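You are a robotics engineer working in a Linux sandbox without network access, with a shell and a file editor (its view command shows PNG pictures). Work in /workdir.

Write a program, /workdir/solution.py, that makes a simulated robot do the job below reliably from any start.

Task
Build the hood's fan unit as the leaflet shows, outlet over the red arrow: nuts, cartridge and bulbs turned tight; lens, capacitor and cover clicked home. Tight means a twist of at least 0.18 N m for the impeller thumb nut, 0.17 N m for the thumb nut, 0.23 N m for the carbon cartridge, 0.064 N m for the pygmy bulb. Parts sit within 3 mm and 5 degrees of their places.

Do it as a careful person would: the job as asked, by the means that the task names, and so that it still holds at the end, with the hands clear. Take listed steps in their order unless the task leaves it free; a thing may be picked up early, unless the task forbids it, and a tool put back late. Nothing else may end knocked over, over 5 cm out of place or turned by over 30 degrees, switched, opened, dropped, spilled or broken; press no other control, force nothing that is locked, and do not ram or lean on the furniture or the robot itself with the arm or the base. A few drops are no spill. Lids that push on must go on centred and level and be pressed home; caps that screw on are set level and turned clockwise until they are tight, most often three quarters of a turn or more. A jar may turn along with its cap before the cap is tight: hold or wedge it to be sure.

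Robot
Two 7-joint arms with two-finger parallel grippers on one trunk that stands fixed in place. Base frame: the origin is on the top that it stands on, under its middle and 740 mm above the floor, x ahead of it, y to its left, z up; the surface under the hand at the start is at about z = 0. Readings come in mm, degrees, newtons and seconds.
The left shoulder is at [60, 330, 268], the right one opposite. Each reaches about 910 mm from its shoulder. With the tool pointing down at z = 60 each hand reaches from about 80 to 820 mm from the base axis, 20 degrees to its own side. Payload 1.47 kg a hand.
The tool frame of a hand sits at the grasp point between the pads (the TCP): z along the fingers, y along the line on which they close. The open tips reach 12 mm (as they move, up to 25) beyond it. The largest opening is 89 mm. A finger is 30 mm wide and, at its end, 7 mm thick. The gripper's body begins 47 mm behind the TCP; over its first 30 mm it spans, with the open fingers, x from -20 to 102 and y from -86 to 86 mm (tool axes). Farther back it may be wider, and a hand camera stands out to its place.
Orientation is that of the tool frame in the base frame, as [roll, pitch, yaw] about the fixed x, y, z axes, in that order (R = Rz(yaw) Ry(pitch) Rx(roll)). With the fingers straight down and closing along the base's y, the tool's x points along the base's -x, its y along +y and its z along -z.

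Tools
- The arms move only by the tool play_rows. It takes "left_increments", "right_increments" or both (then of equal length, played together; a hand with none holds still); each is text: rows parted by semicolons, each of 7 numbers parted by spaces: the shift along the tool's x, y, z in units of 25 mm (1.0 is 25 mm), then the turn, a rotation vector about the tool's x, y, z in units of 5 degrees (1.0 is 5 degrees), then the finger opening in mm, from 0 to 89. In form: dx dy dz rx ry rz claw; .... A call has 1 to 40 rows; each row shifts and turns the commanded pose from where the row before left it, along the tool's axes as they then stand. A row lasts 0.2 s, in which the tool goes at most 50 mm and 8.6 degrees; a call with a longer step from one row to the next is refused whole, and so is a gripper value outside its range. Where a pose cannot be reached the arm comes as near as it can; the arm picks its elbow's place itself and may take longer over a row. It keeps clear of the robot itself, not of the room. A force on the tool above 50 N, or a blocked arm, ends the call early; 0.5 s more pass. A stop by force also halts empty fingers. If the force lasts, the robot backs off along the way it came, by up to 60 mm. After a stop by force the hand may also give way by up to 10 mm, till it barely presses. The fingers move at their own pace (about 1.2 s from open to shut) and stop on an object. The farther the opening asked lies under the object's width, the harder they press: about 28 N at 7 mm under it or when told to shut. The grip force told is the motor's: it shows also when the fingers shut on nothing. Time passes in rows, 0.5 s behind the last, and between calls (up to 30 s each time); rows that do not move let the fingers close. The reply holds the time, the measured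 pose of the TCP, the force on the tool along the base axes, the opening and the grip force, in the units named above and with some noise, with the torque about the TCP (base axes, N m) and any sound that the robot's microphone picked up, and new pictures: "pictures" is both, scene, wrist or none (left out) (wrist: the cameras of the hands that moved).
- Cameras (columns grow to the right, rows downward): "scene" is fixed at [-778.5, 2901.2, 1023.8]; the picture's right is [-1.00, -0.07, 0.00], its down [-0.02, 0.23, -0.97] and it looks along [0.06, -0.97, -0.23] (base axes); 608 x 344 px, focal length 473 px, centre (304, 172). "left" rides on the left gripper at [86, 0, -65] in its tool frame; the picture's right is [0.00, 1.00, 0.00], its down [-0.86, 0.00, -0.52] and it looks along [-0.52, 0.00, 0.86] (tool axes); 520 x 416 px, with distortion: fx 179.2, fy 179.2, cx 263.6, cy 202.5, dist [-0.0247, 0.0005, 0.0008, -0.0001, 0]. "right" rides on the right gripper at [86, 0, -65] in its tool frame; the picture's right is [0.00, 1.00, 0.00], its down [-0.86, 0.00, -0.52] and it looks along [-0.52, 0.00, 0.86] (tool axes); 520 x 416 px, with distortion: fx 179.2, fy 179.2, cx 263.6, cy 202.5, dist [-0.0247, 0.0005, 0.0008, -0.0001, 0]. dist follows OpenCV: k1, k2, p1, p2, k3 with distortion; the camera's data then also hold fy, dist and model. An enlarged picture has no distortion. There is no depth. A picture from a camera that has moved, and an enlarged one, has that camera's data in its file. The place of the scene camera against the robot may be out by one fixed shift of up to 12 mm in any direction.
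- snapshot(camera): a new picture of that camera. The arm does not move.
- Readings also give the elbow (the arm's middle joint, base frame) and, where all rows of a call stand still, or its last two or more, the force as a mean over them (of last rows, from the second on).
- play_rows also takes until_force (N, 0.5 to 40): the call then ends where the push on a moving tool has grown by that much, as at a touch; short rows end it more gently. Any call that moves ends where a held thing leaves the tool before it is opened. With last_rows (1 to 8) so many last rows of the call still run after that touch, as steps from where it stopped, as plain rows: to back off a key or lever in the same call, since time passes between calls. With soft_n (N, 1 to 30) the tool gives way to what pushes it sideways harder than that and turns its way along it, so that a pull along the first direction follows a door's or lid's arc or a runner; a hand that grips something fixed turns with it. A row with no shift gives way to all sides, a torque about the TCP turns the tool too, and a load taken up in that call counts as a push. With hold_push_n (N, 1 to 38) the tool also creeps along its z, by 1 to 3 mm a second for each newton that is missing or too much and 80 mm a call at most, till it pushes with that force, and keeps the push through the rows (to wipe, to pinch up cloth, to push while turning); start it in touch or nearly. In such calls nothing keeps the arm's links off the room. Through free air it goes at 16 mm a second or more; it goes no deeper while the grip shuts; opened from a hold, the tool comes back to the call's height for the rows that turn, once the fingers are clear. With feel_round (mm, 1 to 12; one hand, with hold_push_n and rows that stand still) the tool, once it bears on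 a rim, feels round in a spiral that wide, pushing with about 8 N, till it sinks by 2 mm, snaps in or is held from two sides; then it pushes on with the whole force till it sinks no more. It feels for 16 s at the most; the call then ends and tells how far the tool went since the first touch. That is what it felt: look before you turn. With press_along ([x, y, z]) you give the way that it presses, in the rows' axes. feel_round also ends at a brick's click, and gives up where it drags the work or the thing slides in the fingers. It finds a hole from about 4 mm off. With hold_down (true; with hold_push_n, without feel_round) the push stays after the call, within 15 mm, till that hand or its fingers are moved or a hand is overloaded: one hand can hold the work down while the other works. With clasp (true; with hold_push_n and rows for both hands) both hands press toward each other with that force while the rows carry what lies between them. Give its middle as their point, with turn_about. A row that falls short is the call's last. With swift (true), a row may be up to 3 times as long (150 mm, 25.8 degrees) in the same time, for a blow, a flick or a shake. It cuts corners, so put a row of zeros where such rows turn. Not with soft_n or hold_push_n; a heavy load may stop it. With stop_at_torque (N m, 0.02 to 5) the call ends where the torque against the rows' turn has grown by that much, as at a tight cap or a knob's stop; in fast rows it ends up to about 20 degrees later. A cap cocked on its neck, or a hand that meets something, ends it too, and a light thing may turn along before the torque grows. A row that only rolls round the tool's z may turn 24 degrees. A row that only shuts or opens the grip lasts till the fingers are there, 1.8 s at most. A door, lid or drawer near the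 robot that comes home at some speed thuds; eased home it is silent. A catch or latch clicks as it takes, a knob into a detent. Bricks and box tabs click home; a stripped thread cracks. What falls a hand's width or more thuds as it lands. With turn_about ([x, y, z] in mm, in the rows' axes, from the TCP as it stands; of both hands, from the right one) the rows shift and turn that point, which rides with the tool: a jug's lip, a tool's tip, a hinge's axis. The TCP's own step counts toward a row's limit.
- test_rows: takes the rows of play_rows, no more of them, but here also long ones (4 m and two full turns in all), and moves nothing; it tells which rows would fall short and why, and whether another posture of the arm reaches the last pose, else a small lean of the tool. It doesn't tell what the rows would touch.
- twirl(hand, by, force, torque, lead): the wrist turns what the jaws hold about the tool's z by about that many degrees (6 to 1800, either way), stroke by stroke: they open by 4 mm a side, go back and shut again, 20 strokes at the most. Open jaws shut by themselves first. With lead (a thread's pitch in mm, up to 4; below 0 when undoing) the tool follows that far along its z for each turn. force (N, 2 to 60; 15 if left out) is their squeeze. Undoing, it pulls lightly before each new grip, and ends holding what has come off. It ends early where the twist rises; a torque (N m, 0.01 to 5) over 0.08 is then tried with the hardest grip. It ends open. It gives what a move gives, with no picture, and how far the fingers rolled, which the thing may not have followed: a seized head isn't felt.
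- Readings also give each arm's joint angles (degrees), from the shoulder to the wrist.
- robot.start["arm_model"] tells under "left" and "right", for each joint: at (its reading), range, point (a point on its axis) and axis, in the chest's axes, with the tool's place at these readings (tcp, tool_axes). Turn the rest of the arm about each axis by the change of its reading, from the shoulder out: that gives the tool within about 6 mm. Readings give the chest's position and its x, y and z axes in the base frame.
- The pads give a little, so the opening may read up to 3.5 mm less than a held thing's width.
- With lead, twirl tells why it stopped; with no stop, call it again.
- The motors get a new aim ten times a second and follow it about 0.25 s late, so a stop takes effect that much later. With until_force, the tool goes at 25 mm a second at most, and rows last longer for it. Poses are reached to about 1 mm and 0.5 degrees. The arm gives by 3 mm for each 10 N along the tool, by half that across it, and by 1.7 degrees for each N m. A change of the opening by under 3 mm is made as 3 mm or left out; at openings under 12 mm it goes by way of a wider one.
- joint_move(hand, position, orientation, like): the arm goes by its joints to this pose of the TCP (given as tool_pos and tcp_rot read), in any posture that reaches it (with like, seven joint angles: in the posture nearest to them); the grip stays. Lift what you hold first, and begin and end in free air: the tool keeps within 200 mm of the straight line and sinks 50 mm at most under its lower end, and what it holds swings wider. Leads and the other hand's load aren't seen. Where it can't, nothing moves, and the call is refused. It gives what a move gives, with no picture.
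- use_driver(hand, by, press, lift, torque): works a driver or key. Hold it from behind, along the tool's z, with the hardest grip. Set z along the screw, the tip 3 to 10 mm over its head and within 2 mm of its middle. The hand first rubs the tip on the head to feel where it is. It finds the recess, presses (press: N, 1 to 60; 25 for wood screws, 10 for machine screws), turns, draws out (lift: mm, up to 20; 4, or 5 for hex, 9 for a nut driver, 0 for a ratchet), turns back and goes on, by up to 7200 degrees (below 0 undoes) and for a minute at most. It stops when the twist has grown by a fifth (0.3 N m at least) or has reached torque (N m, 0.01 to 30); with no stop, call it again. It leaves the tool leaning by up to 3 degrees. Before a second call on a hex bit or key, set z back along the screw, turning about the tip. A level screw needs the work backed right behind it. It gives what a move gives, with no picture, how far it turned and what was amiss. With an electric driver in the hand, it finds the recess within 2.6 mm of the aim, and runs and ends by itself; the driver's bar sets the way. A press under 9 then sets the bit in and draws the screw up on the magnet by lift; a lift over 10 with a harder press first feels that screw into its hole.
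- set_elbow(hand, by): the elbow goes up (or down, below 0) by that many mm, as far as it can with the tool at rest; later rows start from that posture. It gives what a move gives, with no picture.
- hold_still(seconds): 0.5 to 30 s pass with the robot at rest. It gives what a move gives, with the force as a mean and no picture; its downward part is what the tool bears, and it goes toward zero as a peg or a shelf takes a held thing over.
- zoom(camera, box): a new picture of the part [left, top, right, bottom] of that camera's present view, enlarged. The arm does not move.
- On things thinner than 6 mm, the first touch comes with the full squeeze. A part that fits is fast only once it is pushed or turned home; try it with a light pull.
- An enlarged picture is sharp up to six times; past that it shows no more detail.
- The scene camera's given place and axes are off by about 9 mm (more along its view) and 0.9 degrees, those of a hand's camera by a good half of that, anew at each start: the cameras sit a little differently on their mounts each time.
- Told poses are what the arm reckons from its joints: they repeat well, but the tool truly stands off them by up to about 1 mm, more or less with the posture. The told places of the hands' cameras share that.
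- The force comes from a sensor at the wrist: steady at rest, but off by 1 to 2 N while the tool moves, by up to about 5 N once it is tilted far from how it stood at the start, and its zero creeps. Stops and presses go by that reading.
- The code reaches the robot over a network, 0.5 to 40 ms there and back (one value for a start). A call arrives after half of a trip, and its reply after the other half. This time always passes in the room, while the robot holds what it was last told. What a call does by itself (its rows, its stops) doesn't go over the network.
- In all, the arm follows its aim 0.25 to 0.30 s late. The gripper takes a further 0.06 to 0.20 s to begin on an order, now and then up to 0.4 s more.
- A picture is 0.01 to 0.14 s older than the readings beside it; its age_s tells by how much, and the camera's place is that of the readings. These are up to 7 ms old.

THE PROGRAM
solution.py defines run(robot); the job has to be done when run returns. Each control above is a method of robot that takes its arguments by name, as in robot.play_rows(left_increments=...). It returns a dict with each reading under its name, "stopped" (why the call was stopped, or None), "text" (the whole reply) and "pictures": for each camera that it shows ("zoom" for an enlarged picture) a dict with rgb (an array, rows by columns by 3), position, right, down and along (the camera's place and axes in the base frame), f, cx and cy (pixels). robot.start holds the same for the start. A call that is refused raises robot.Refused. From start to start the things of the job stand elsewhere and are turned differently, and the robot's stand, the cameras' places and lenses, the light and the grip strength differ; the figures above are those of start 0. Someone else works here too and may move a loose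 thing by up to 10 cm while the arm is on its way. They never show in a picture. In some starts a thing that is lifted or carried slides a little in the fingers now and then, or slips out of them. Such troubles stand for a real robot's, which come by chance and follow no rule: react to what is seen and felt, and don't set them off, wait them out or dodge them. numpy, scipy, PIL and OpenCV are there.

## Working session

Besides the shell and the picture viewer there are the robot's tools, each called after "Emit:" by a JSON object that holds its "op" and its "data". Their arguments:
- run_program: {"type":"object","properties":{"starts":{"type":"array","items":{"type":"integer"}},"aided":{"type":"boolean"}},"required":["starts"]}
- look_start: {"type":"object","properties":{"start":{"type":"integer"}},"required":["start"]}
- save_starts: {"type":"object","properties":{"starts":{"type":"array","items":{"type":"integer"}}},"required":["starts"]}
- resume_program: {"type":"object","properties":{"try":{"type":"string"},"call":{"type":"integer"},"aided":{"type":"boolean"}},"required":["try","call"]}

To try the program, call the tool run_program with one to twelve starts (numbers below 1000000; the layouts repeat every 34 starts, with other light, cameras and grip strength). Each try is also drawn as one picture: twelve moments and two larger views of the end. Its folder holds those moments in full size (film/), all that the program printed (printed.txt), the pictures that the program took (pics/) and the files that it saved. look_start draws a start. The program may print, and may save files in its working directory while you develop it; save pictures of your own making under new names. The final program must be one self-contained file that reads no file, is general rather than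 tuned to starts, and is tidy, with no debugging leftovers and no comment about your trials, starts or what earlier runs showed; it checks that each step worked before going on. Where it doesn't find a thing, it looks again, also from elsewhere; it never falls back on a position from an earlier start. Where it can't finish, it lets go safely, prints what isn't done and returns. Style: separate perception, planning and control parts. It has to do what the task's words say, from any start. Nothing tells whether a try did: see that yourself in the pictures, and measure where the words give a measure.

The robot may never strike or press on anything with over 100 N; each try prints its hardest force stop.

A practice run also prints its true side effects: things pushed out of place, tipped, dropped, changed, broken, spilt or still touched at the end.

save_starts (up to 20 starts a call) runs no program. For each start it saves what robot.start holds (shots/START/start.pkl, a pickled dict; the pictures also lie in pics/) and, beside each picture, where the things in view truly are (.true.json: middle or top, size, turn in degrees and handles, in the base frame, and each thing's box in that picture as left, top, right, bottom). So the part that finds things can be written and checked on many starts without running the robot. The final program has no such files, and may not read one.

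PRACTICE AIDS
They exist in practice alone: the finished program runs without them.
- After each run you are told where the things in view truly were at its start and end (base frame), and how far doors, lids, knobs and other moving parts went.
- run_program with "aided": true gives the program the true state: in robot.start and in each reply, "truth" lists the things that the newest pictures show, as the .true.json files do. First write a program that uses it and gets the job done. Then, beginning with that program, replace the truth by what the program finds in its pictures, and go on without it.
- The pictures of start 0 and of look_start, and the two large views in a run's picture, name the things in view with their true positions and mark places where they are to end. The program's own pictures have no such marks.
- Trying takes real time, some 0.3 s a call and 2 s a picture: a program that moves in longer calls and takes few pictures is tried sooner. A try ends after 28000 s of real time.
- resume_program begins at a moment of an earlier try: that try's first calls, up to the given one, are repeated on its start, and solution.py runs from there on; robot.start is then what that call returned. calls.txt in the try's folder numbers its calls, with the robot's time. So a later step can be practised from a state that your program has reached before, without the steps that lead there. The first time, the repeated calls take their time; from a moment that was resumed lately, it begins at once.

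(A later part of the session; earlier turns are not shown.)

```bash
cd /workdir && ls -la . src dev runs && wc -l src/* && cat src/a_geometry.py
```

```text
.:
total 40
drwxr-xr-x  9 agent agent 4096 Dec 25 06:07 .
drwxr-xr-x 22 root  root  4096 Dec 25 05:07 ..
drwxr-xr-x  3 agent agent 4096 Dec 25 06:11 dev
drwxr-xr-x  2 agent agent 4096 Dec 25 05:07 pics
drwxr-xr-x 14 agent agent 4096 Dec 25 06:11 runs
drwxr-xr-x 36 agent agent 4096 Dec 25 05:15 shots
-rw-r--r--  1 agent agent  848 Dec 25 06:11 solution.py
drwxr-xr-x  2 agent agent 4096 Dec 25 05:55 src
drwxr-xr-x  3 agent agent 4096 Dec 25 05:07 start0
drwxr-xr-x  2 agent agent 4096 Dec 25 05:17 v

dev:
total 196
drwxr-xr-x 3 agent agent  4096 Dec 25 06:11 .
drwxr-xr-x 9 agent agent  4096 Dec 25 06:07 ..
drwxr-xr-x 2 agent agent  4096 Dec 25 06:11 __pycache__
-rw-r--r-- 1 agent agent   199 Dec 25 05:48 build.py
-rw-r--r-- 1 agent agent   293 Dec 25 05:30 cal0.pkl
-rw-r--r-- 1 agent agent   523 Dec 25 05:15 cams.py
-rw-r--r-- 1 agent agent  3211 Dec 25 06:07 dbg.py
-rw-r--r-- 1 agent agent   677 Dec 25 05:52 devtruth.py
-rw-r--r-- 1 agent agent  5361 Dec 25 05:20 lib0.py
-rw-r--r-- 1 agent agent  1088 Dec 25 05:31 m2.py
-rw-r--r-- 1 agent agent  1797 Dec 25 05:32 m3.py
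-rw-r--r-- 1 agent agent  1268 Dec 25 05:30 m_cal.py
-rw-r--r-- 1 agent agent  3142 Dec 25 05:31 m_parts.py
-rw-r--r-- 1 agent agent  1761 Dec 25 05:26 m_plate.py
-rw-r--r-- 1 agent agent  4481 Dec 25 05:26 met.py
-rw-r--r-- 1 agent agent   766 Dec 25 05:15 mont.py
-rw-r--r-- 1 agent agent   600 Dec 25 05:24 sh.py
-rw-r--r-- 1 agent agent 58221 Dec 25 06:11 sol.py
-rw-r--r-- 1 agent agent   705 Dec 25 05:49 t_kin.py
-rw-r--r-- 1 agent agent   902 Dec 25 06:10 t_over.py
-rw-r--r-- 1 agent agent  1706 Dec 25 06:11 t_plan.py
-rw-r--r-- 1 agent agent   806 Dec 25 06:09 t_probe.py
-rw-r--r-- 1 agent agent   627 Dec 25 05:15 tab.py
-rw-r--r-- 1 agent agent 35852 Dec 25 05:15 tab.txt
-rw-r--r-- 1 agent agent   754 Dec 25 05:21 truth.py

runs:
total 56
drwxr-xr-x 14 agent agent 4096 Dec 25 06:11 .
drwxr-xr-x  9 agent agent 4096 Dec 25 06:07 ..
drwxr-xr-x  3 agent agent 4096 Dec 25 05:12 002_start1
drwxr-xr-x  4 agent agent 4096 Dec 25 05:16 004_start0
drwxr-xr-x  4 agent agent 4096 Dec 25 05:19 005_start0
drwxr-xr-x  4 agent agent 4096 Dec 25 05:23 006_start0
drwxr-xr-x  4 agent agent 4096 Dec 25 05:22 006_start1
drwxr-xr-x  4 agent agent 4096 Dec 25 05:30 007_start0
drwxr-xr-x  4 agent agent 4096 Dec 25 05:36 008_start0
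drwxr-xr-x  4 agent agent 4096 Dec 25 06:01 009_start16
drwxr-xr-x  3 agent agent 4096 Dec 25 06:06 010_start16
drwxr-xr-x  3 agent agent 4096 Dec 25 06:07 011_start16
drwxr-xr-x  3 agent agent 4096 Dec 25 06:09 012_start16
drwxr-xr-x  3 agent agent 4096 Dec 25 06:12 013_start16

src:
total 80
drwxr-xr-x 2 agent agent  4096 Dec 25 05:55 .
drwxr-xr-x 9 agent agent  4096 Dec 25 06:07 ..
-rw-r--r-- 1 agent agent 10585 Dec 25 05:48 a_geometry.py
-rw-r--r-- 1 agent agent 10053 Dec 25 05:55 b_parts.py
-rw-r--r-- 1 agent agent  6789 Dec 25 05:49 c_perception.py
-rw-r--r-- 1 agent agent  5434 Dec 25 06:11 d_kinematics.py
-rw-r--r-- 1 agent agent  8763 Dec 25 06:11 e_planning.py
-rw-r--r-- 1 agent agent  7083 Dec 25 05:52 f_control.py
-rw-r--r-- 1 agent agent  9514 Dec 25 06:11 h_job.py
  264 src/a_geometry.py
  223 src/b_parts.py
  126 src/c_perception.py
  100 src/d_kinematics.py
  177 src/e_planning.py
  156 src/f_control.py
  193 src/h_job.py
 1239 total
import itertools
from dataclasses import dataclass, field
from functools import cached_property, lru_cache

import cv2
import numpy as np
from scipy import ndimage
from scipy.spatial import ConvexHull, cKDTree
from scipy.spatial.transform import Rotation

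# =============================================================================
# Geometry: poses (4 x 4 matrices; mm and degrees) and solids
# =============================================================================

X, Y, Z = np.eye(3)


def unit(v):
    v = np.asarray(v, float)
    return v / np.maximum(np.linalg.norm(v, axis=-1, keepdims=True), 1e-12)


def wrap(angle, period=360.0):
    return (angle + period / 2) % period - period / 2


def pose(position=(0, 0, 0), rotation=None):
    result = np.eye(4)
    result[:3, 3] = position
    if rotation is not None:
        result[:3, :3] = rotation
    return result


def shift(x=0.0, y=0.0, z=0.0):
    return pose((x, y, z))


def turn(axis, angle):
    """The pose turned by `angle` about `axis` through the origin."""
    x, y, z = unit(axis)
    k = np.array([[0, -z, y], [z, 0, -x], [-y, x, 0]])
    a = np.radians(angle)
    return pose(rotation=np.eye(3) + np.sin(a) * k + (1 - np.cos(a)) * k @ k)


def twist(vector):
    """The pose for a shift (first three numbers) and a rotation vector (last three)."""
    result = turn(vector[3:], np.linalg.norm(vector[3:]))
    result[:3, 3] = vector[:3]
    return result


def rotation_vector(frame):
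    return Rotation.from_matrix(frame[:3, :3]).as_rotvec(degrees=True)


def inverse(frame):
    return pose(-frame[:3, :3].T @ frame[:3, 3], frame[:3, :3].T)


def apply(frame, points):
    return np.asarray(points, float) @ frame[:3, :3].T + frame[:3, 3]


def heading(vector):
    return np.degrees(np.arctan2(vector[1], vector[0]))


def angle_between(a, b):
    return np.degrees(np.arccos(np.clip(unit(a) @ unit(b), -1, 1)))


def polar(radius, angle):
    return radius * np.cos(np.radians(angle)), radius * np.sin(np.radians(angle))


def sample_count(length):
    return int(np.clip(length / 1.5, 3, 90))


def line(a, b):
    """Points and tangents along a straight edge."""
    a, b = np.array(a, float), np.array(b, float)
    n = sample_count(np.linalg.norm(b - a))
    return a + (np.arange(n)[:, None] + 0.5) / n * (b - a), np.tile(unit(b - a), (n, 1))


def circle(x, y, z, radius, span=(0, 360)):
    """Points and tangents along a level circle or arc."""
    n = sample_count(max(np.radians(span[1] - span[0]) * radius, 24))
    a = np.radians(span[0] + (np.arange(n) + 0.5) / n * (span[1] - span[0]))
    points = np.stack([x + radius * np.cos(a), y + radius * np.sin(a), np.full(n, z)], 1)
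    return points, np.stack([-np.sin(a), np.cos(a), np.zeros(n)], 1)


def outline(corners):
    return [line(a, b) for a, b in zip(corners, [*corners[1:], corners[0]])]


def prism_distance(across, along):
    return np.hypot(np.maximum(across, 0), np.maximum(along, 0)) + np.minimum(np.maximum(across, along), 0)


class Round:
    """An upright cylinder, cone or tube, or a sector of one.

    `rims` names the rims that show as edges: top, bottom, and the same for the bore in capitals.
    """

    def __init__(self, radius, z0, z1, at=(0, 0), bore=0.0, top=None, span=(0, 360), rims="tbT"):
        self.radius, self.z0, self.z1, self.at = radius, z0, z1, np.array(at, float)
        self.bore, self.top, self.span, self.rims = bore, radius if top is None else top, span, rims

    def distance(self, points):
        dx, dy, z = points[..., 0] - self.at[0], points[..., 1] - self.at[1], points[..., 2]
        r = np.hypot(dx, dy)
        slope = (self.top - self.radius) / (self.z1 - self.z0)
        across = (r - self.radius - slope * (np.clip(z, self.z0, self.z1) - self.z0)) / np.hypot(1, slope)
        if self.bore:
            across = np.maximum(across, self.bore - r)
        if self.span != (0, 360):
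            off = np.abs(wrap(np.degrees(np.arctan2(dy, dx)) - np.mean(self.span))) - np.ptp(self.span) / 2
            across = np.maximum(across, r * np.sin(np.radians(np.clip(off, -90, 90))))
        return prism_distance(across, np.maximum(self.z0 - z, z - self.z1))

    def edges(self, eye):
        rims = {"t": (self.z1, self.top), "b": (self.z0, self.radius),
                "T": (self.z1, self.bore), "B": (self.z0, self.bore)}
        found = [circle(*self.at, *rims[key], self.span) for key in self.rims if rims[key][1]]
        slope = (self.top - self.radius) / (self.z1 - self.z0)
        ratio = (self.radius + slope * (eye[2] - self.z0)) / max(np.linalg.norm(eye[:2] - self.at), 1e-6)
        if abs(ratio) < 1 and self.z1 - self.z0 > 3.5:
            for side in (-1, 1):
                a = heading(eye[:2] - self.at) + side * np.degrees(np.arccos(ratio))
                if (a - self.span[0]) % 360 <= np.ptp(self.span):
                    found.append(line([*(self.at + polar(self.radius, a)), self.z0],
                                      [*(self.at + polar(self.top, a)), self.z1]))
        return found

    def bounds(self):
        r = max(self.radius, self.top)
        return [*(self.at - r), self.z0], [*(self.at + r), self.z1]


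class Scroll:
    """An upright wall whose outer radius changes evenly with the angle."""

    def __init__(self, span, radii, thickness, height):
        self.span, self.radii, self.thickness, self.height = span, radii, thickness, height

    def radius(self, angle):
        return np.interp(angle, self.span, self.radii)

    def distance(self, points):
        r, middle = np.hypot(points[..., 0], points[..., 1]), np.mean(self.span)
        off = wrap(np.degrees(np.arctan2(points[..., 1], points[..., 0])) - middle)
        across = np.abs(r - self.radius(middle + off) + self.thickness / 2) - self.thickness / 2
        beyond = r * np.sin(np.radians(np.clip(np.abs(off) - np.ptp(self.span) / 2, -90, 90)))
        return prism_distance(np.maximum(across, beyond), np.abs(points[..., 2] - self.height / 2) - self.height / 2)

    def edges(self, eye):
        angles, found = np.linspace(*self.span, 130), []
        for inset, z in itertools.product((0, self.thickness), (0, self.height)):
            points = np.stack([*polar(self.radius(angles) - inset, angles), np.full(len(angles), z)], 1)
            found.append((points, unit(np.gradient(points, axis=0))))
        return found

    def bounds(self):
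        r = max(self.radii)
        return [-r, -r, 0], [r, r, self.height]


class Block:
    """A box. `rims` names the edges that show: top, bottom and vertical."""

    def __init__(self, size, z0, z1, at=(0, 0), yaw=0.0, rims="tbv"):
        self.half = np.array([size[0], size[1], z1 - z0]) / 2
        self.frame = shift(*at, (z0 + z1) / 2) @ turn(Z, yaw)
        self.back, self.rims = inverse(self.frame), rims

    def distance(self, points):
        d = np.abs(apply(self.back, points)) - self.half
        return prism_distance(prism_distance(d[..., 0], d[..., 1]), d[..., 2])

    def corners(self, level):
        return apply(self.frame, np.array([[1, 1, level], [-1, 1, level], [-1, -1, level], [1, -1, level]]) * self.half)

    def edges(self, eye):
        top, bottom = self.corners(1), self.corners(-1)
        kinds = {"t": outline(top), "b": outline(bottom), "v": [line(a, b) for a, b in zip(top, bottom)]}
        return [edge for key in self.rims for edge in kinds[key]]

    def bounds(self):
        corners = np.r_[self.corners(1), self.corners(-1)]
        return corners.min(0), corners.max(0)


class Hull:
    """The convex hull of some corners. Its distance errs on the near side."""

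    def __init__(self, corners):
        self.corners = np.array(corners, float)
        self.planes = np.unique(ConvexHull(self.corners).equations.round(6), axis=0)

    def distance(self, points):
        return (self.planes[:, :3] @ points.T + self.planes[:, 3:]).max(0)

    def edges(self, eye):
        return []

    def bounds(self):
        return self.corners.min(0), self.corners.max(0)


class Shape:
    """A union of solids, with flat marks on it. A clear shape hides nothing."""

    def __init__(self, solids, marks=(), clear=False):
        self.solids, self.marks, self.clear = list(solids), list(marks), clear
        bounds = np.array([solid.bounds() for solid in self.solids])
        self.low, self.high = bounds[:, 0].min(0), bounds[:, 1].max(0)
        self.middle = (self.low + self.high) / 2
        self.reach = np.linalg.norm(self.high - self.low) / 2

    def distance(self, points):
        return np.min([solid.distance(points) for solid in self.solids], axis=0)

    @cached_property
    def surface(self):
        """Points all over the surface, a few millimetres apart."""
        found = []
        for solid in self.solids:
            low, high = np.array(solid.bounds(), float)
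            step = np.clip(np.sort(high - low)[1] / 30, 2.5, 7.0)
            axes = [np.linspace(a, b, int((b - a) / step) + 2) for a, b in zip(low, high)]
            grid = np.stack(np.meshgrid(*axes), -1).reshape(-1, 3)
            grid = grid[np.abs(solid.distance(grid)) < 0.55 * step]
            slope = np.stack([solid.distance(grid + 0.1 * e) - solid.distance(grid - 0.1 * e) for e in (X, Y, Z)], 1)
            found.append(grid - solid.distance(grid)[:, None] * unit(slope))
        points = np.concatenate(found)
        return points[self.distance(points) > -1.0]

    def edges(self, eye):
        found = [edge for solid in self.solids for edge in solid.edges(eye)] + self.marks
        return np.concatenate([e[0] for e in found]), np.concatenate([e[1] for e in found])

    def hides(self, points, eye, margin=-0.15):
        """Whether the shape, grown by `margin`, stands between each point and the eye."""
        rays = unit(eye - points)
        nearest = np.einsum("ij,ij->i", self.middle - points, rays)
        miss = np.linalg.norm(points + rays * nearest[:, None] - self.middle, axis=1)
        along = np.maximum(nearest - self.reach - abs(margin), 0.5)
        end = np.minimum(nearest + self.reach + abs(margin), np.linalg.norm(eye - points, axis=1))
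        hidden = np.zeros(len(points), bool)
        live = np.flatnonzero((miss < self.reach + abs(margin)) & (along < end))
        for step in range(60):
            if not len(live):
                break
            gap = self.distance(points[live] + rays[live] * along[live, None]) - margin
            hidden[live[gap < 0]] = True
            along[live] += np.maximum(gap, 0.5 + 0.05 * step)
            live = live[(gap >= 0) & (along[live] < end[live])]
        return hidden
```

```bash
cd /workdir && cat src/b_parts.py src/c_perception.py
```

```text
# =============================================================================
# Models: the hand, the parts, and where the leaflet puts them
# =============================================================================

FULL_OPENING = 89.0
FINGER_HALF_WIDTH = 15.0


def finger_reach(opening):
    """How far the fingertips stand beyond the TCP."""
    return np.sqrt(55.0 ** 2 - (opening / 2 - 9) ** 2) - 29.5


@lru_cache(maxsize=None)
def hand_shape(opening):
    """The gripper and its camera in the tool frame."""
    def slab(half_width, profile):
        return Hull([(x, y, z) for x in (-half_width, half_width) for y, z in profile])

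    def box(x, y, z):
        return Hull(list(itertools.product(x, y, z)))

    pad, tip = opening / 2, finger_reach(opening)
    knuckle, rise = 56 + 0.35 * opening, -36 - 0.36 * max(opening, 15)
    finger = [(pad, tip), (pad + 7, tip), (pad + 15, tip - 18), (pad + 15, tip - 43), (pad, tip - 43)]
    linkage = [(pad + 2, tip - 41), (pad + 16, tip - 41), (knuckle, rise), (knuckle, rise - 14), (52, -88), (10, -52)]
    solids = [slab(half_width, [(side * y, z) for y, z in profile])
              for side in (-1, 1) for half_width, profile in ((FINGER_HALF_WIDTH, finger), (13, linkage))]
    solids.append(Hull([(a * x, b * 52, z) for a in (-1, 1) for b in (-1, 1) for x, z in ((23, -47), (38, -157))]))
    solids.append(Hull([(*polar(46, a), z) for a in range(0, 360, 45) for z in (-157, -215)]))
    solids.append(box((-57, -25), (-18, 18), (-122, -82)))
    camera = [box((74, 111), (-14, 14), (-99, -61)), box((30, 100), (-8, 8), (-132, -94))]
    return Shape(solids + camera), Shape(solids)


@dataclass(eq=False)
class Grasp:
    frame: np.ndarray   # the tool in the part's frame
    width: float        # of the part between the pads
    opening: float      # of the fingers on the way there
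    cost: float = 0.0


def pinch(frame, width, low, pitch=0.0, x=0.0, play=16.0, cost=0.0):
    """Two grasps, with the camera either way, that close along the y axis of `frame`.

    The hand comes down that frame's z axis, leaning by `pitch` toward its x axis. The fingertips
    end with their middle at `x` and their lowest corner at the height `low`.
    """
    tips = shift(x, 0, low + FINGER_HALF_WIDTH * abs(np.sin(np.radians(pitch))))
    tool = frame @ tips @ turn(Y, pitch) @ shift(z=finger_reach(width)) @ turn(Y, 180)
    return [Grasp(tool @ turn(Z, flip), width, min(width + play, FULL_OPENING), cost) for flip in (0, 180)]


def squat_grasps(width, low):
    """Grasps on an upright round part: from straight above or, at a cost, leaning."""
    return [grasp for pitch, x in ((0, 0), (15, -6), (30, -7))
            for grasp in pinch(pose(), width, low, pitch, x, cost=pitch / 5)]


def slender_grasps(width, low):
    """Grasps on a round part that may stand or lie."""
    grasps = pinch(pose(), width, low + 7)
    for pitch in (30, 45, 60, 90):
        x = FINGER_HALF_WIDTH * np.cos(np.radians(pitch)) - width / 2 + 2
        grasps += pinch(pose(), width, low, pitch, x, play=20, cost=1.0)
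    return grasps


def spins(count):
    return [turn(Z, 360 * i / count) for i in range(count)]


@dataclass(eq=False)
class Part:
    name: str
    shape: Shape
    symmetry: list = field(default_factory=lambda: spins(1))   # poses that leave the part as it is
    grasps: list = field(default_factory=list)
    rests: list = field(default_factory=lambda: [pose()])      # how it can stand or lie on the table


@dataclass(eq=False)
class Thing:
    """A part at a place in the base frame."""
    part: Part
    frame: np.ndarray

    @property
    def middle(self):
        return apply(self.frame, self.part.shape.middle)

    def surface(self):
        return apply(self.frame, self.part.shape.surface)

    def hides(self, points, eye, margin):
        back = inverse(self.frame)
        return self.part.shape.hides(apply(back, points), apply(back, eye), margin)


def lying(radius, length):
    return shift(-length / 2, 0, radius) @ turn(Y, 90)


ROUND = spins(24)
PLATE_TOP = 12.0
FAN = np.array([-45.0, 28.0])
STUDS = [FAN + polar(36, angle) for angle in (90, 210, 330)]
RODS = [FAN + (side * 89, 0) for side in (-1, 1)]
LAMP, TERMINAL, CLIP = np.array([112.0, 28.0]), np.array([-90.0, -90.0]), np.array([30.0, -90.0])
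SOCKETS = [LAMP + (0, side * 35) for side in (-1, 1)]

PLATE = Part("plate", Shape(
    [Block((300, 250), 4, PLATE_TOP, rims="t"), Block((41, 121), PLATE_TOP, 20, LAMP, rims="tv"),
     Block((45, 29), PLATE_TOP, 23.3, TERMINAL, rims="tv"), Round(16.7, PLATE_TOP, 26, CLIP, bore=13),
     *[Round(3, PLATE_TOP, 32, at, rims="b") for at in STUDS],
     *[Round(2.9, PLATE_TOP, 120, at, rims="b") for at in RODS],
     *[Round(12.4, 20, 40, at, bore=7.5) for at in SOCKETS]],
    [*[circle(*(TERMINAL + (x, y)), 24.5, 2.85) for x in (-13, 0, 13) for y in (-7, 7)],
     *outline([(-117, 102.5, PLATE_TOP), (-87, 102.5, PLATE_TOP), (-102, 121, PLATE_TOP)])]))

GROMMET = Part("grommet", Shape([Round(8.9, 0, 9, bore=3.5)]), ROUND, squat_grasps(17.8, 1.8))

MOTOR = Part("motor", Shape(
    [Round(26.1, 0, 36.6, rims="b"), Round(9, 36.6, 39.4), Round(3, 39.4, 60, rims="b"),
     *[Round(8.75, 0, 2.8, polar(36, angle), bore=3.58, rims="tT") for angle in (90, 210, 330)]],
    [circle(0, 0, 8.4, 26.2), circle(0, 0, 28.6, 26.2)]),
    spins(3),
    [grasp for angle in range(0, 60, 15) for pitch in (0, -20, 20)
     for grasp in pinch(turn(Z, angle), 52.2, 13.5, pitch, cost=abs(pitch) / 8)])

IMPELLER = Part("impeller", Shape(
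    [Round(55, 33.5, 36, bore=43.8), Round(54, 0, 3.5, rims="b"), Round(53, 3.5, 33.5, bore=45, rims=""),
     Round(10.55, 3.5, 8.35, bore=3.5)]),
    ROUND,
    [grasp for pitch in (0, -20, 20)
     for grasp in pinch(shift(y=48.2), 13.6, 12, pitch, play=14, cost=abs(pitch) / 8)])

IMPELLER_NUT = Part("impeller nut", Shape([Round(7.8, 0, 16.2, rims="b"), Round(12.7, 16.2, 27.1)]),
                    ROUND, squat_grasps(25.2, 13))

VOLUTE = Scroll((-180, 122), (80.9, 66.85), 4, 90)
HOUSING = Part("housing", Shape(
    [VOLUTE, Block((4, 89.5), 0, 90, (-78.9, 44.75), rims="tb"), Block((4, 38.5), 0, 90, (-34.2, 70.25)),
     Block((48.7, 28.1), 87, 90, (-56.55, 75.45), rims="t"),
     *[Round(8.65, 0, 90, (side * 89, 0), bore=3.6) for side in (-1, 1)]]),
    grasps=[grasp for pitch in (0, -20, 20) for wall, low, cost in (
        (shift(-78.9, 38) @ turn(Z, 90), 62, 0), (turn(Z, -237) @ shift(y=VOLUTE.radius(-150) - 2.7), 73, 4),
        (turn(Z, -197) @ shift(y=VOLUTE.radius(-110) - 2.7), 75, 4))
        for grasp in pinch(wall, 4.5, low, pitch, play=11, cost=cost + abs(pitch) / 8)])

GUARD = Part("guard", Shape(
    [Round(81.8, 0, 4.1, bore=51.8, rims="tT"), Round(11.9, 0, 21, rims="t"),
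     *[Round(10.9, 0, 4.1, (side * 89, 0), bore=4.05, rims="tT") for side in (-1, 1)]]),
    spins(2),
    [grasp for angle in range(0, 180, 15) for grasp in pinch(turn(Z, angle), 23.8, 6.5)[:1]])

THUMB_NUT = Part("thumb nut", Shape([Round(12.5, 5.3, 16.8, bore=3.2), Round(7.5, 0, 5.3, rims="")]),
                 ROUND, squat_grasps(25, 4.5))

CARTRIDGE = Part("cartridge", Shape(
    [Round(60.1, 0, 22.1), Block((55.7, 12.1), 22.1, 39.5, rims="tv")], [circle(0, 0, 22.1, 55.7)]),
    spins(2), pinch(pose(), 12.1, 24.5)[:1])

BULB = Part("bulb", Shape(
    [Round(6.8, 4, 21.7, rims=""), Round(3, 0, 4, top=6.8, rims=""), Round(7.5, 21.7, 29.6, top=13, rims="b"),
     Round(13, 29.6, 47, rims=""), Round(13, 47, 54.2, top=10.3, rims="t"), Round(10.3, 54.2, 57, top=3, rims="")]),
    ROUND, slender_grasps(26, 23), [pose(), lying(13, 57)])

HOLDER = Part("bulb holder", Shape([Block((100, 40), 0, 20)], [circle(x, 0, 20, 7.85) for x in (-28, 28)]), spins(2))

CAPACITOR = Part("capacitor", Shape([Round(12.4, 0, 51)]), ROUND, slender_grasps(24.8, 20),
                 [pose(), lying(12.4, 51)])

COVER = Part("cover", Shape([Block((53.1, 37.2), 0, 21.5)]), spins(2),
             [grasp for angle, width in ((0, 37.2), (90, 53.1)) for pitch in (0, 15, 30)
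              for grasp in pinch(turn(Z, angle), width, 3, pitch, cost=pitch / 15)])


def lens_grasps():
    """Across its width from the closed side, or across its height by a corner."""
    grasps = [grasp for x in (0, 20, 40) for grasp in pinch(turn(Z, 90), 50, 48, 0, x, cost=x / 15)]
    flanks = [shift(z=38) @ turn(Y, side * 90) @ turn(Z, 90) for side in (-1, 1)]
    for flank in flanks:
        grasps += pinch(flank, 76, 0, cost=1.0)
    for pitch in (30, 45, 60):
        grasps += pinch(turn(Z, 90), 50, 39, pitch, 44, cost=3.0)
        for flank in flanks:
            grasps += pinch(flank, 76, -6, pitch, 47, cost=1.0)
    return grasps


LENS = Part("lens", Shape([Block((50, 130), 0, 76)], clear=True), spins(2), lens_grasps(),
            [pose(), shift(-38, 0, 25) @ turn(Y, 90), shift(0, 38, 65) @ turn(X, 90)])


@dataclass(eq=False)
class Seat:
    """Where a part belongs on the plate."""
    name: str
    part: Part
    frame: np.ndarray      # in the plate's frame
    entry: float           # how far above it the part first meets its guide
    twist: float = 0.0     # N m that make a screwed part tight
    clicks: bool = False


STEPS = [
    *[Seat(f"grommet {i + 1}", GROMMET, shift(*at, PLATE_TOP), 20) for i, at in enumerate(STUDS)],
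    Seat("motor", MOTOR, shift(*FAN, 21), 11),
    Seat("impeller", IMPELLER, shift(*FAN, 60.3), 21),
    Seat("impeller nut", IMPELLER_NUT, shift(*FAN, 68.6), 13, twist=0.18),
    Seat("housing", HOUSING, shift(*FAN, PLATE_TOP), 108),
    Seat("guard", GUARD, shift(*FAN, 102), 18),
    *[Seat(f"thumb nut {i + 1}", THUMB_NUT, shift(*at, 106), 14, twist=0.17) for i, at in enumerate(RODS)],
    Seat("cartridge", CARTRIDGE, shift(*FAN, 106), 18, twist=0.23),
    *[Seat(f"bulb {i + 1}", BULB, shift(*at, 20), 20, twist=0.064) for i, at in enumerate(SOCKETS)],
    Seat("cover", COVER, shift(*TERMINAL, PLATE_TOP), 13, clicks=True),
    Seat("capacitor", CAPACITOR, shift(*CLIP, PLATE_TOP), 14, clicks=True),
    Seat("lens", LENS, shift(*LAMP, PLATE_TOP), 66, clicks=True),
]


# =============================================================================
# Perception: fitting the models' edges to pictures
# =============================================================================

class Picture:
    """An undistorted picture, with the hand that took it."""

    def __init__(self, data, mount, hand, blinds):
        u, _, v = np.linalg.svd(np.array([data["right"], data["down"], data["along"]]).T)
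        self.told = pose(data["position"], u @ v)
        self.mount, self.hand, self.blinds = mount, hand, blinds
        self.rgb, self.focal = np.asarray(data["rgb"]), data["f"]
        self.centre = np.array([data["cx"], data["cy"]]) - 0.5
        self.size = np.array(self.rgb.shape[1::-1])

    @property
    def camera(self):
        return self.told @ self.mount

    @cached_property
    def tones(self):
        return cv2.GaussianBlur(np.sqrt(self.rgb.astype(np.float32) / 255 + 0.01), (0, 0), 0.9)

    def project(self, points):
        """Pixels and depths of points in the base frame."""
        local = apply(inverse(self.camera), points)
        depth = local[..., 2]
        return local[..., :2] / np.maximum(depth, 1.0)[..., None] * self.focal + self.centre, depth

    def shows(self, points, others=(), margin=1.0):
        """Which points lie in the picture, with neither the robot nor one of `others` in front."""
        pixels, depth = self.project(points)
        shown = (depth > 20) & (pixels > 3).all(1) & (pixels < self.size - 4).all(1)
        for thing in (*self.blinds, *others):
            if not thing.part.shape.clear and shown.any():
                shown[shown] = ~thing.hides(points[shown], self.camera[:3, 3], margin)
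        return shown

    def edge_peaks(self, pixels, normals, reach, count=4):
        """Offsets and strengths of the strongest edges along each normal."""
        steps = np.arange(-reach - 1, reach + 1.01, 0.5)
        tangents = normals[:, ::-1] * [-1, 1]
        profile = 0
        for aside in (-1.5, 0, 1.5):
            grid = (pixels[:, None] + steps[:, None] * normals[:, None] + aside * tangents[:, None]).astype(np.float32)
            profile = profile + cv2.remap(self.tones, grid, None, cv2.INTER_LINEAR, None, cv2.BORDER_REPLICATE) / 3
        slope = np.linalg.norm(profile[:, 2:] - profile[:, :-2], axis=2)
        before, here, after = slope[:, :-2], slope[:, 1:-1], slope[:, 2:]
        strengths = np.where((here > before) & (here >= after), here, 0)
        offsets = steps[2:-2] + 0.25 * (before - after) / np.minimum(before - 2 * here + after, -1e-9)
        best = np.argsort(-strengths, axis=1)[:, :count]
        return np.take_along_axis(offsets, best, 1), np.take_along_axis(strengths, best, 1)


def visible_edges(picture, things, others):
    """Points and tangents, in the base frame, of the edges of `things` that the picture should show."""
    eye, found = picture.camera[:3, 3], []
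    for thing in things:
        points, tangents = thing.part.shape.edges(apply(inverse(thing.frame), eye))
        points, tangents = apply(thing.frame, points), tangents @ thing.frame[:3, :3].T
        shown = picture.shows(points, others)
        shown &= np.linalg.norm(np.cross(tangents, unit(points - eye)), axis=1) > 0.3
        for blind in things:
            if not blind.part.shape.clear and shown.any():
                shown[shown] = ~blind.hides(points[shown], eye, -0.15)
        found.append((points[shown], tangents[shown]))
    return np.concatenate([f[0] for f in found]), np.concatenate([f[1] for f in found])


@dataclass
class Fit:
    motion: np.ndarray   # takes the things from where they were thought to be to where they are seen
    mount: np.ndarray    # the camera on its mount
    support: float       # share of the expected edge points that were found
    points: int          # number of expected edge points


LEVEL = np.array([1.0, 1.0, 0.0, 0.0, 0.0, 0.0])
YAW = np.array([0.0, 0.0, 0.0, 0.0, 0.0, 1.0])
FINE = (1.2, 0.8, 0.5, 0.4, 0.3, 0.3)


def fit_edges(pictures, things, pivot, freedom, spreads=FINE, others=(), mount_freedom=np.zeros(6)):
    """Move `things` as one body until their edges lie on those in the pictures.

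    `freedom` tells by how much they may be off along and about the axes of `pivot`, and
    `mount_freedom` the same for the camera. Edges are sought within each of `spreads` in turn.
    """
    sigma = np.maximum(np.r_[freedom, mount_freedom], 1e-4)
    state, mount, edges = np.zeros(12), pictures[0].mount, {}
    motion, found, expected = pose(), 0, 0
    for step, spread in enumerate(spreads):
        normal, pull = np.diag(sigma ** -2.0), -state * sigma ** -2.0
        moved, found, expected = motion @ pivot, 0, 0
        for picture in pictures:
            if step in (0, len(spreads) - 4):
                points, tangents = visible_edges(picture, [Thing(t.part, motion @ t.frame) for t in things], others)
                edges[picture] = apply(inverse(motion), points), tangents @ motion[:3, :3]
            points, tangents = apply(motion, edges[picture][0]), edges[picture][1] @ motion[:3, :3].T
            if len(points) < 3:
                continue
            camera = picture.camera
            pixels, depth = picture.project(points)
            normals = unit(picture.project(points + 0.1 * tangents)[0] - pixels)[:, ::-1] * [-1, 1]
            scale = picture.focal / np.maximum(depth, 20)
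            window = np.maximum(0.6 * spread * scale, 0.8)
            offsets, strengths = picture.edge_peaks(pixels, normals, int(min(40, 2.5 * window.max() + 1)))
            weights = np.minimum(strengths, 0.04) * (strengths > 0.008) * np.exp(-0.5 * (offsets / window[:, None]) ** 2)
            total = weights.sum(1)
            error = (weights * offsets).sum(1) / (total + 1e-9)
            weight = 0.2 * total / (total + 0.01) / window ** 2
            outward = np.einsum("ij,ij->i", normals, pixels - picture.centre) / picture.focal
            gradient = np.c_[normals, -outward] * scale[:, None] @ camera[:3, :3].T
            jacobian = np.hstack([sign * block @ frame[:3, :3] for sign, frame in ((1, moved), (-1, camera))
                                  for block in (gradient, np.radians(np.cross(points - frame[:3, 3], gradient)))])
            normal += jacobian.T @ (jacobian * weight[:, None])
            pull += jacobian.T @ (weight * error)
            found, expected = found + np.sum(total > 0.008), expected + len(points)
        state += np.linalg.solve(normal, pull) * (1.3 if spread > 1 else 1.0)
        motion = pivot @ twist(state[:6]) @ inverse(pivot)
        if mount_freedom.any():
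            for picture in pictures:
                picture.mount = mount @ twist(state[6:])
    return Fit(motion, pictures[0].mount, found / max(expected, 1), expected)
```

```bash
cd /workdir && cat src/d_kinematics.py src/e_planning.py
```

```text
# =============================================================================
# Planning: postures of an arm
# =============================================================================

def rotations(axis, angles):
    """Rotation matrices about one axis for an array of angles."""
    k = np.cross(np.eye(3), axis)
    a = np.radians(angles)[..., None, None]
    return np.eye(3) + np.sin(a) * k + (1 - np.cos(a)) * (k @ k)


def angle_about(axis, source, target):
    """The angle about `axis` that takes `source` nearest to `target`."""
    across = np.sum(source * target, -1) - (source @ axis) * (target @ axis)
    return np.degrees(np.arctan2(np.cross(source, target) @ axis, across))


def two_turns(first, second, source, target, branch):
    """The angles about two square axes, `second` applied first, that take `source` to `target`."""
    a, b = target @ first, source @ second
    rest = np.sum(source * source, -1) - a ** 2 - b ** 2
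    between = (a[..., None] * first + b[..., None] * second
               + (branch * np.sqrt(np.maximum(rest, 0)))[..., None] * np.cross(first, second))
    return angle_about(first, between, target), angle_about(second, source, between), rest > -1e-9


def rotate(matrices, vectors):
    return (matrices @ np.asarray(vectors)[..., None])[..., 0]


class Kinematics:
    """An arm with a ball shoulder, an elbow and a wrist whose last axis is set off."""

    def __init__(self, model, chest):
        self.at, self.limits = np.array(model["at"]), np.array(model["range"])
        self.points, self.axes = apply(chest, model["point"]), unit(np.array(model["axis"]) @ chest[:3, :3].T)
        self.tool = chest @ pose(model["tcp"], np.array(model["tool_axes"]).T)
        self.shoulder = self.points[1]
        self.wrist_turns = np.arange(self.limits[6, 0] + 5, self.limits[6, 1] - 4, 2.5)

    def joint_points(self, joints):
        """A point on each joint's axis, and last the tool's pose."""
        frame, points = pose(), []
        for point, axis, angle in zip(self.points, self.axes, joints - self.at):
            points.append(apply(frame, point))
            frame = frame @ pose(point) @ turn(axis, angle) @ pose(-point)
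        return np.array(points), frame @ self.tool

    def links(self, joints):
        """Points along the middle of the upper arm, with the bulge at its shoulder, and of the forearm."""
        def chain(*knots):
            return np.concatenate([np.linspace(a, b, int(np.linalg.norm(b - a) / 30) + 2) for a, b in zip(knots, knots[1:])])

        points, tool = self.joint_points(joints)
        bulge = rotations(self.axes[0], joints[0] - self.at[0]) @ self.axes[1] * np.sign(self.axes[0, 2])
        upper = chain(points[1], points[1] + 75 * bulge, (points[1] + points[2]) / 2 + 60 * bulge, points[2], points[1])
        return upper, chain(points[3], points[4], apply(tool, [0, 0, -235]))

    def postures(self, tools):
        """The easiest joint angles for each pose of the tool, and their cost (infinite out of reach)."""
        a, at, shoulder, elbow, wrist = self.axes, self.at, self.shoulder, self.points[3], self.points[4]
        motion = (np.asarray(tools) @ inverse(self.tool))[:, None, None]
        last = rotations(a[6], at[6] - self.wrist_turns)[:, None]
        hand = motion[..., :3, :3] @ last
        centre = rotate(motion[..., :3, :3], self.points[6] + last @ (wrist - self.points[6])) + motion[..., :3, 3]

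        upper, fore = shoulder - elbow, wrist - elbow
        radii = np.linalg.norm(np.cross([upper, fore], a[3]), axis=1)
        span = np.sum((centre - shoulder) ** 2, -1) - ((fore - upper) @ a[3]) ** 2
        cosine = (radii @ radii - span) / (2 * radii.prod())
        folded = angle_about(a[3], fore, upper)
        bend = folded - np.sign(folded) * np.degrees(np.arccos(np.clip(cosine, -1, 1)))
        forearm = rotations(a[3], bend)

        from_hand = rotate(np.swapaxes(hand, -1, -2), shoulder - centre)
        from_forearm = rotate(np.swapaxes(forearm, -1, -2), upper) - fore
        roll, nod, met = two_turns(a[4], a[5], from_hand, from_forearm, np.array([-1.0, 1.0]))
        upper_arm = hand @ np.swapaxes(forearm @ rotations(a[4], roll) @ rotations(a[5], nod), -1, -2)

        options = []
        for branch in (-1.0, 1.0):
            swing, lift, _ = two_turns(a[0], a[1], a[2], upper_arm @ a[2], branch)
            rest = np.swapaxes(rotations(a[0], swing) @ rotations(a[1], lift), -1, -2) @ upper_arm
            spin = angle_about(a[2], a[3], rest @ a[3])
            changes = np.broadcast_arrays(swing, lift, spin, bend, roll, nod, (self.wrist_turns - at[6])[:, None])
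            options.append(np.stack(changes, -1))
        middle = self.limits.mean(1)
        joints = middle + wrap(np.stack(options, -2) + at - middle)

        margin = np.minimum(joints - self.limits[:, 0], self.limits[:, 1] - joints)
        reached = (met & (np.abs(cosine) < 0.995))[..., None] & (margin > 4).all(-1)
        elbow_lean = np.abs(upper_arm @ a[3])[..., 2:]
        cost = (np.sum(np.maximum(1 - margin / 25, 0) ** 2, -1) * 4 + 6 * elbow_lean ** 2
                + (joints[..., 2] / 120) ** 2 + (joints[..., 4] / 100) ** 2
                + 40 * np.maximum(-cosine - 0.85, 0)[..., None])
        cost = np.where(reached, cost, np.inf).reshape(len(tools), -1)
        best = np.arange(len(tools)), cost.argmin(1)
        return joints.reshape(len(tools), -1, 7)[best], cost[best]


# =============================================================================
# Planning: grasps, regrasps and routes
# =============================================================================

HANDS = ("left", "right")
LINK_RADIUS = 55.0
REGRASP_COST = 9.0
EASY_COST = 8.0
SIDE = {"left": 1, "right": -1}
COLUMN = Part("arm base", Shape([Round(64, 0, 16), Round(58, 16, 320)]))
MAST = Part("camera mast", Shape([Round(50, 0, 72), Block((155, 56), 72, 114, (-40, 0)), Round(26, 114, 700, (-50, 0))]))


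def downward(yaw, lean=0.0):
    """The tool pointing down with its camera toward `yaw`, leaning back from it by `lean`."""
    return turn(Z, yaw) @ turn(Y, -lean) @ turn(X, 180)


@lru_cache(maxsize=None)
def hand_outline(opening):
    """The hand's corners, and points on its surface about a centimetre apart."""
    shape = hand_shape(opening)[0]
    return np.concatenate([solid.corners for solid in shape.solids]), thinned(shape.surface, 10)


def thinned(points, step):
    return points[np.unique(np.round(points / step), axis=0, return_index=True)[1]]


class Room:
    """What stands on the table, as points, for questions of clearance."""

    def __init__(self, points):
        self.points, self.tree = points, cKDTree(points)

    def hand_gap(self, tool, opening):
        """The least distance from the hand to anything that rises above its lowest corner."""
        shape = hand_shape(opening)[0]
        lowest = apply(tool, hand_outline(opening)[0])[:, 2].min()
        if lowest < 1.0:
            return 0.0
        local = apply(inverse(tool), self.points[self.points[:, 2] > lowest - 1.0])
        local = local[(local > shape.low - 15).all(1) & (local < shape.high + 15).all(1)]
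        return min(shape.distance(local).min(), 15.0) if len(local) else 15.0

    def gap(self, points, most):
        return min(self.tree.query(points, distance_upper_bound=most)[0].min(), points[:, 2].min(), most)


@dataclass
class Hold:
    """One way to hold a part at one place."""
    hand: str
    grasp: Grasp
    frame: np.ndarray   # the part, spun to where the grasp suits
    cost: float

    @property
    def tool(self):
        return self.frame @ self.grasp.frame


def parking(hand):
    """Where a hand waits, with the bulge of its shoulder turned away from the work."""
    return shift(-200, SIDE[hand] * 700, 340) @ downward(SIDE[hand] * 125)


class Planner:
    def __init__(self, kinematics):
        self.kinematics = kinematics
        self.fixtures = [Thing(MAST, pose()), *(Thing(COLUMN, shift(*arm.shoulder[:2])) for arm in kinematics.values())]
        self.idle = {}   # the arm that waits while each hand works
        for hand, other in zip(HANDS, HANDS[::-1]):
            arm = kinematics[other]
            self.idle[hand] = cKDTree(np.concatenate(arm.links(arm.postures([parking(other)])[0][0])))

    def spare_room(self, hand, joints, tool, room):
        """How far the arm keeps from the room and from the robot itself."""
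        upper, fore = self.kinematics[hand].links(joints)
        gripper = apply(tool, hand_outline(FULL_OPENING)[1][::4])
        return min(room.gap(fore[3:], LINK_RADIUS + 30) - LINK_RADIUS + 8,
                   self.idle[hand].query(fore)[0].min() - 2 * LINK_RADIUS,
                   self.idle[hand].query(gripper)[0].min() - LINK_RADIUS,
                   cKDTree(upper).query(gripper)[0].min() - LINK_RADIUS, 30)

    def posture_costs(self, hand, tools, room, rise=0.0):
        """What it costs the arm to stand at each pose, and `rise` above it."""
        arm = self.kinematics[hand]
        costs = np.full(len(tools), np.inf)
        near = np.flatnonzero([np.linalg.norm(apply(t, [0, 0, -247]) - arm.shoulder) < 725 for t in tools])
        if len(near):
            tools = np.asarray(tools)[near]
            joints, cost = arm.postures(tools)
            if rise:
                cost = np.maximum(cost, arm.postures(shift(z=rise) @ tools)[1])
            for i in np.flatnonzero(np.isfinite(cost)):
                spare = self.spare_room(hand, joints[i], tools[i], room)
                costs[near[i]] = cost[i] + (8 * (1 - spare / 30) ** 2 if spare > 6 else np.inf)
        return costs

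    @staticmethod
    def crowding(room, tool, opening):
        gap = room.hand_gap(tool, opening)
        if gap > 1.5:
            gap = min(gap, room.hand_gap(shift(z=25) @ tool, opening))
        return 12 * (1 - gap / 15) ** 3 if gap > 1.5 else np.inf

    def holds(self, part, frame, room, rise=40.0, grasps=None, hands=HANDS):
        """The best hold for each hand and grasp on a part at this place."""
        best = {}
        for grasp in grasps or part.grasps:
            frames = [frame @ spin for spin in part.symmetry]
            frames = [f for f in frames if abs((f @ grasp.frame)[2, 1]) < 0.12 and (f @ grasp.frame)[2, 2] < -0.3]
            crowded = np.array([self.crowding(room, f @ grasp.frame, grasp.opening) for f in frames])
            frames, crowded = [f for f, c in zip(frames, crowded) if c < np.inf], crowded[crowded < np.inf]
            for hand in hands if frames else ():
                costs = grasp.cost + crowded + self.posture_costs(hand, [f @ grasp.frame for f in frames], room, rise)
                if costs.min() < np.inf:
                    best[hand, grasp] = Hold(hand, grasp, frames[costs.argmin()], costs.min())
        return best

    def stopovers(self, part, room, spots):
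        """The holds at each of the places where a part could be set down on its way."""
        found = []
        for spot, rest in itertools.product(spots, part.rests):
            round_part = len(part.symmetry) == len(ROUND) and rest[2, 2] > 0.9
            for yaw in range(0, 1 if round_part else 360, 45):
                frame = shift(*spot) @ turn(Z, yaw) @ rest
                if room.gap(apply(frame, part.shape.surface[::5]) + 12 * Z, 12) >= 11.5:
                    found.append(self.holds(part, frame, room))
        return found

    def transfer(self, thing, goal, rise, room, spots):
        """The next pick and place toward the goal: two holds, and whether the second is at the goal."""
        picks, goals = self.holds(thing.part, thing.frame, room), self.holds(thing.part, goal, room, rise)
        onward = {key: (hold.cost, hold) for key, hold in goals.items()}

        def cheapest(holds):
            return min([(hold.cost + onward[key][0], i, key) for i, (key, hold) in enumerate(holds.items())
                        if key in onward], default=(np.inf, 0, None))

        if picks and goals and cheapest(picks)[0] > REGRASP_COST + EASY_COST:
            stopovers = self.stopovers(thing.part, room, spots)
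            for _ in range(3):
                for holds in stopovers:
                    rest = cheapest(holds)[0] + REGRASP_COST
                    for key, hold in holds.items():
                        if rest + hold.cost < onward.get(key, (np.inf,))[0]:
                            onward[key] = rest + hold.cost, hold
        key = cheapest(picks)[2]
        return key and (picks[key], onward[key][1], onward[key][1] is goals.get(key))

    def route(self, hand, start, joints, end, body, room):
        """Tool poses from `start` to `end`, as low as `body` (points in the tool frame) can pass."""
        arm = self.kinematics[hand]
        steps = np.linspace(joints, arm.postures([end])[0][0], 16)
        headings = np.unwrap([heading(arm.joint_points(q)[1][:2, 1]) for q in steps], period=360)
        swept = headings[-1] - headings[0]
        yaw = swept + wrap(heading(end[:2, 1]) - heading(start[:2, 1]) - swept)
        lean = rotation_vector(inverse(turn(Z, yaw) @ start) @ end)

        ends = np.array([start[:2, 3], end[:2, 3]]) - arm.shoulder[:2]
        shares = np.linspace(0, 1, int(max(np.linalg.norm(ends[1] - ends[0]) / 15, abs(yaw) / 6, np.linalg.norm(lean) / 6)) + 2)
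        track = ends[0] + shares[:, None] * (ends[1] - ends[0])
        least = np.interp(shares, (0, 0.25, 0.75, 1), (np.linalg.norm(ends[0]), *[min(330, np.linalg.norm(ends, axis=1).max())] * 2,
                                                       np.linalg.norm(ends[1])))
        radii = np.linalg.norm(track, axis=1)
        track = arm.shoulder[:2] + unit(track) * np.maximum(radii, np.minimum(least, 330))[:, None]
        level = [shift(*at) @ turn(Z, s * yaw) @ pose(rotation=start[:3, :3]) @ twist(np.r_[0, 0, 0, s * lean])
                 for at, s in zip(track, shares)]
        for height in max(start[2, 3], end[2, 3]) + np.arange(0, 280, 20):
            path = [shift(z=height) @ tool for tool in level]
            if all(room.gap(apply(tool, body), 16) >= (16 if 0.1 < s < 0.9 else 9) for tool, s in zip(path, shares)):
                return path + [end]
        return None
```

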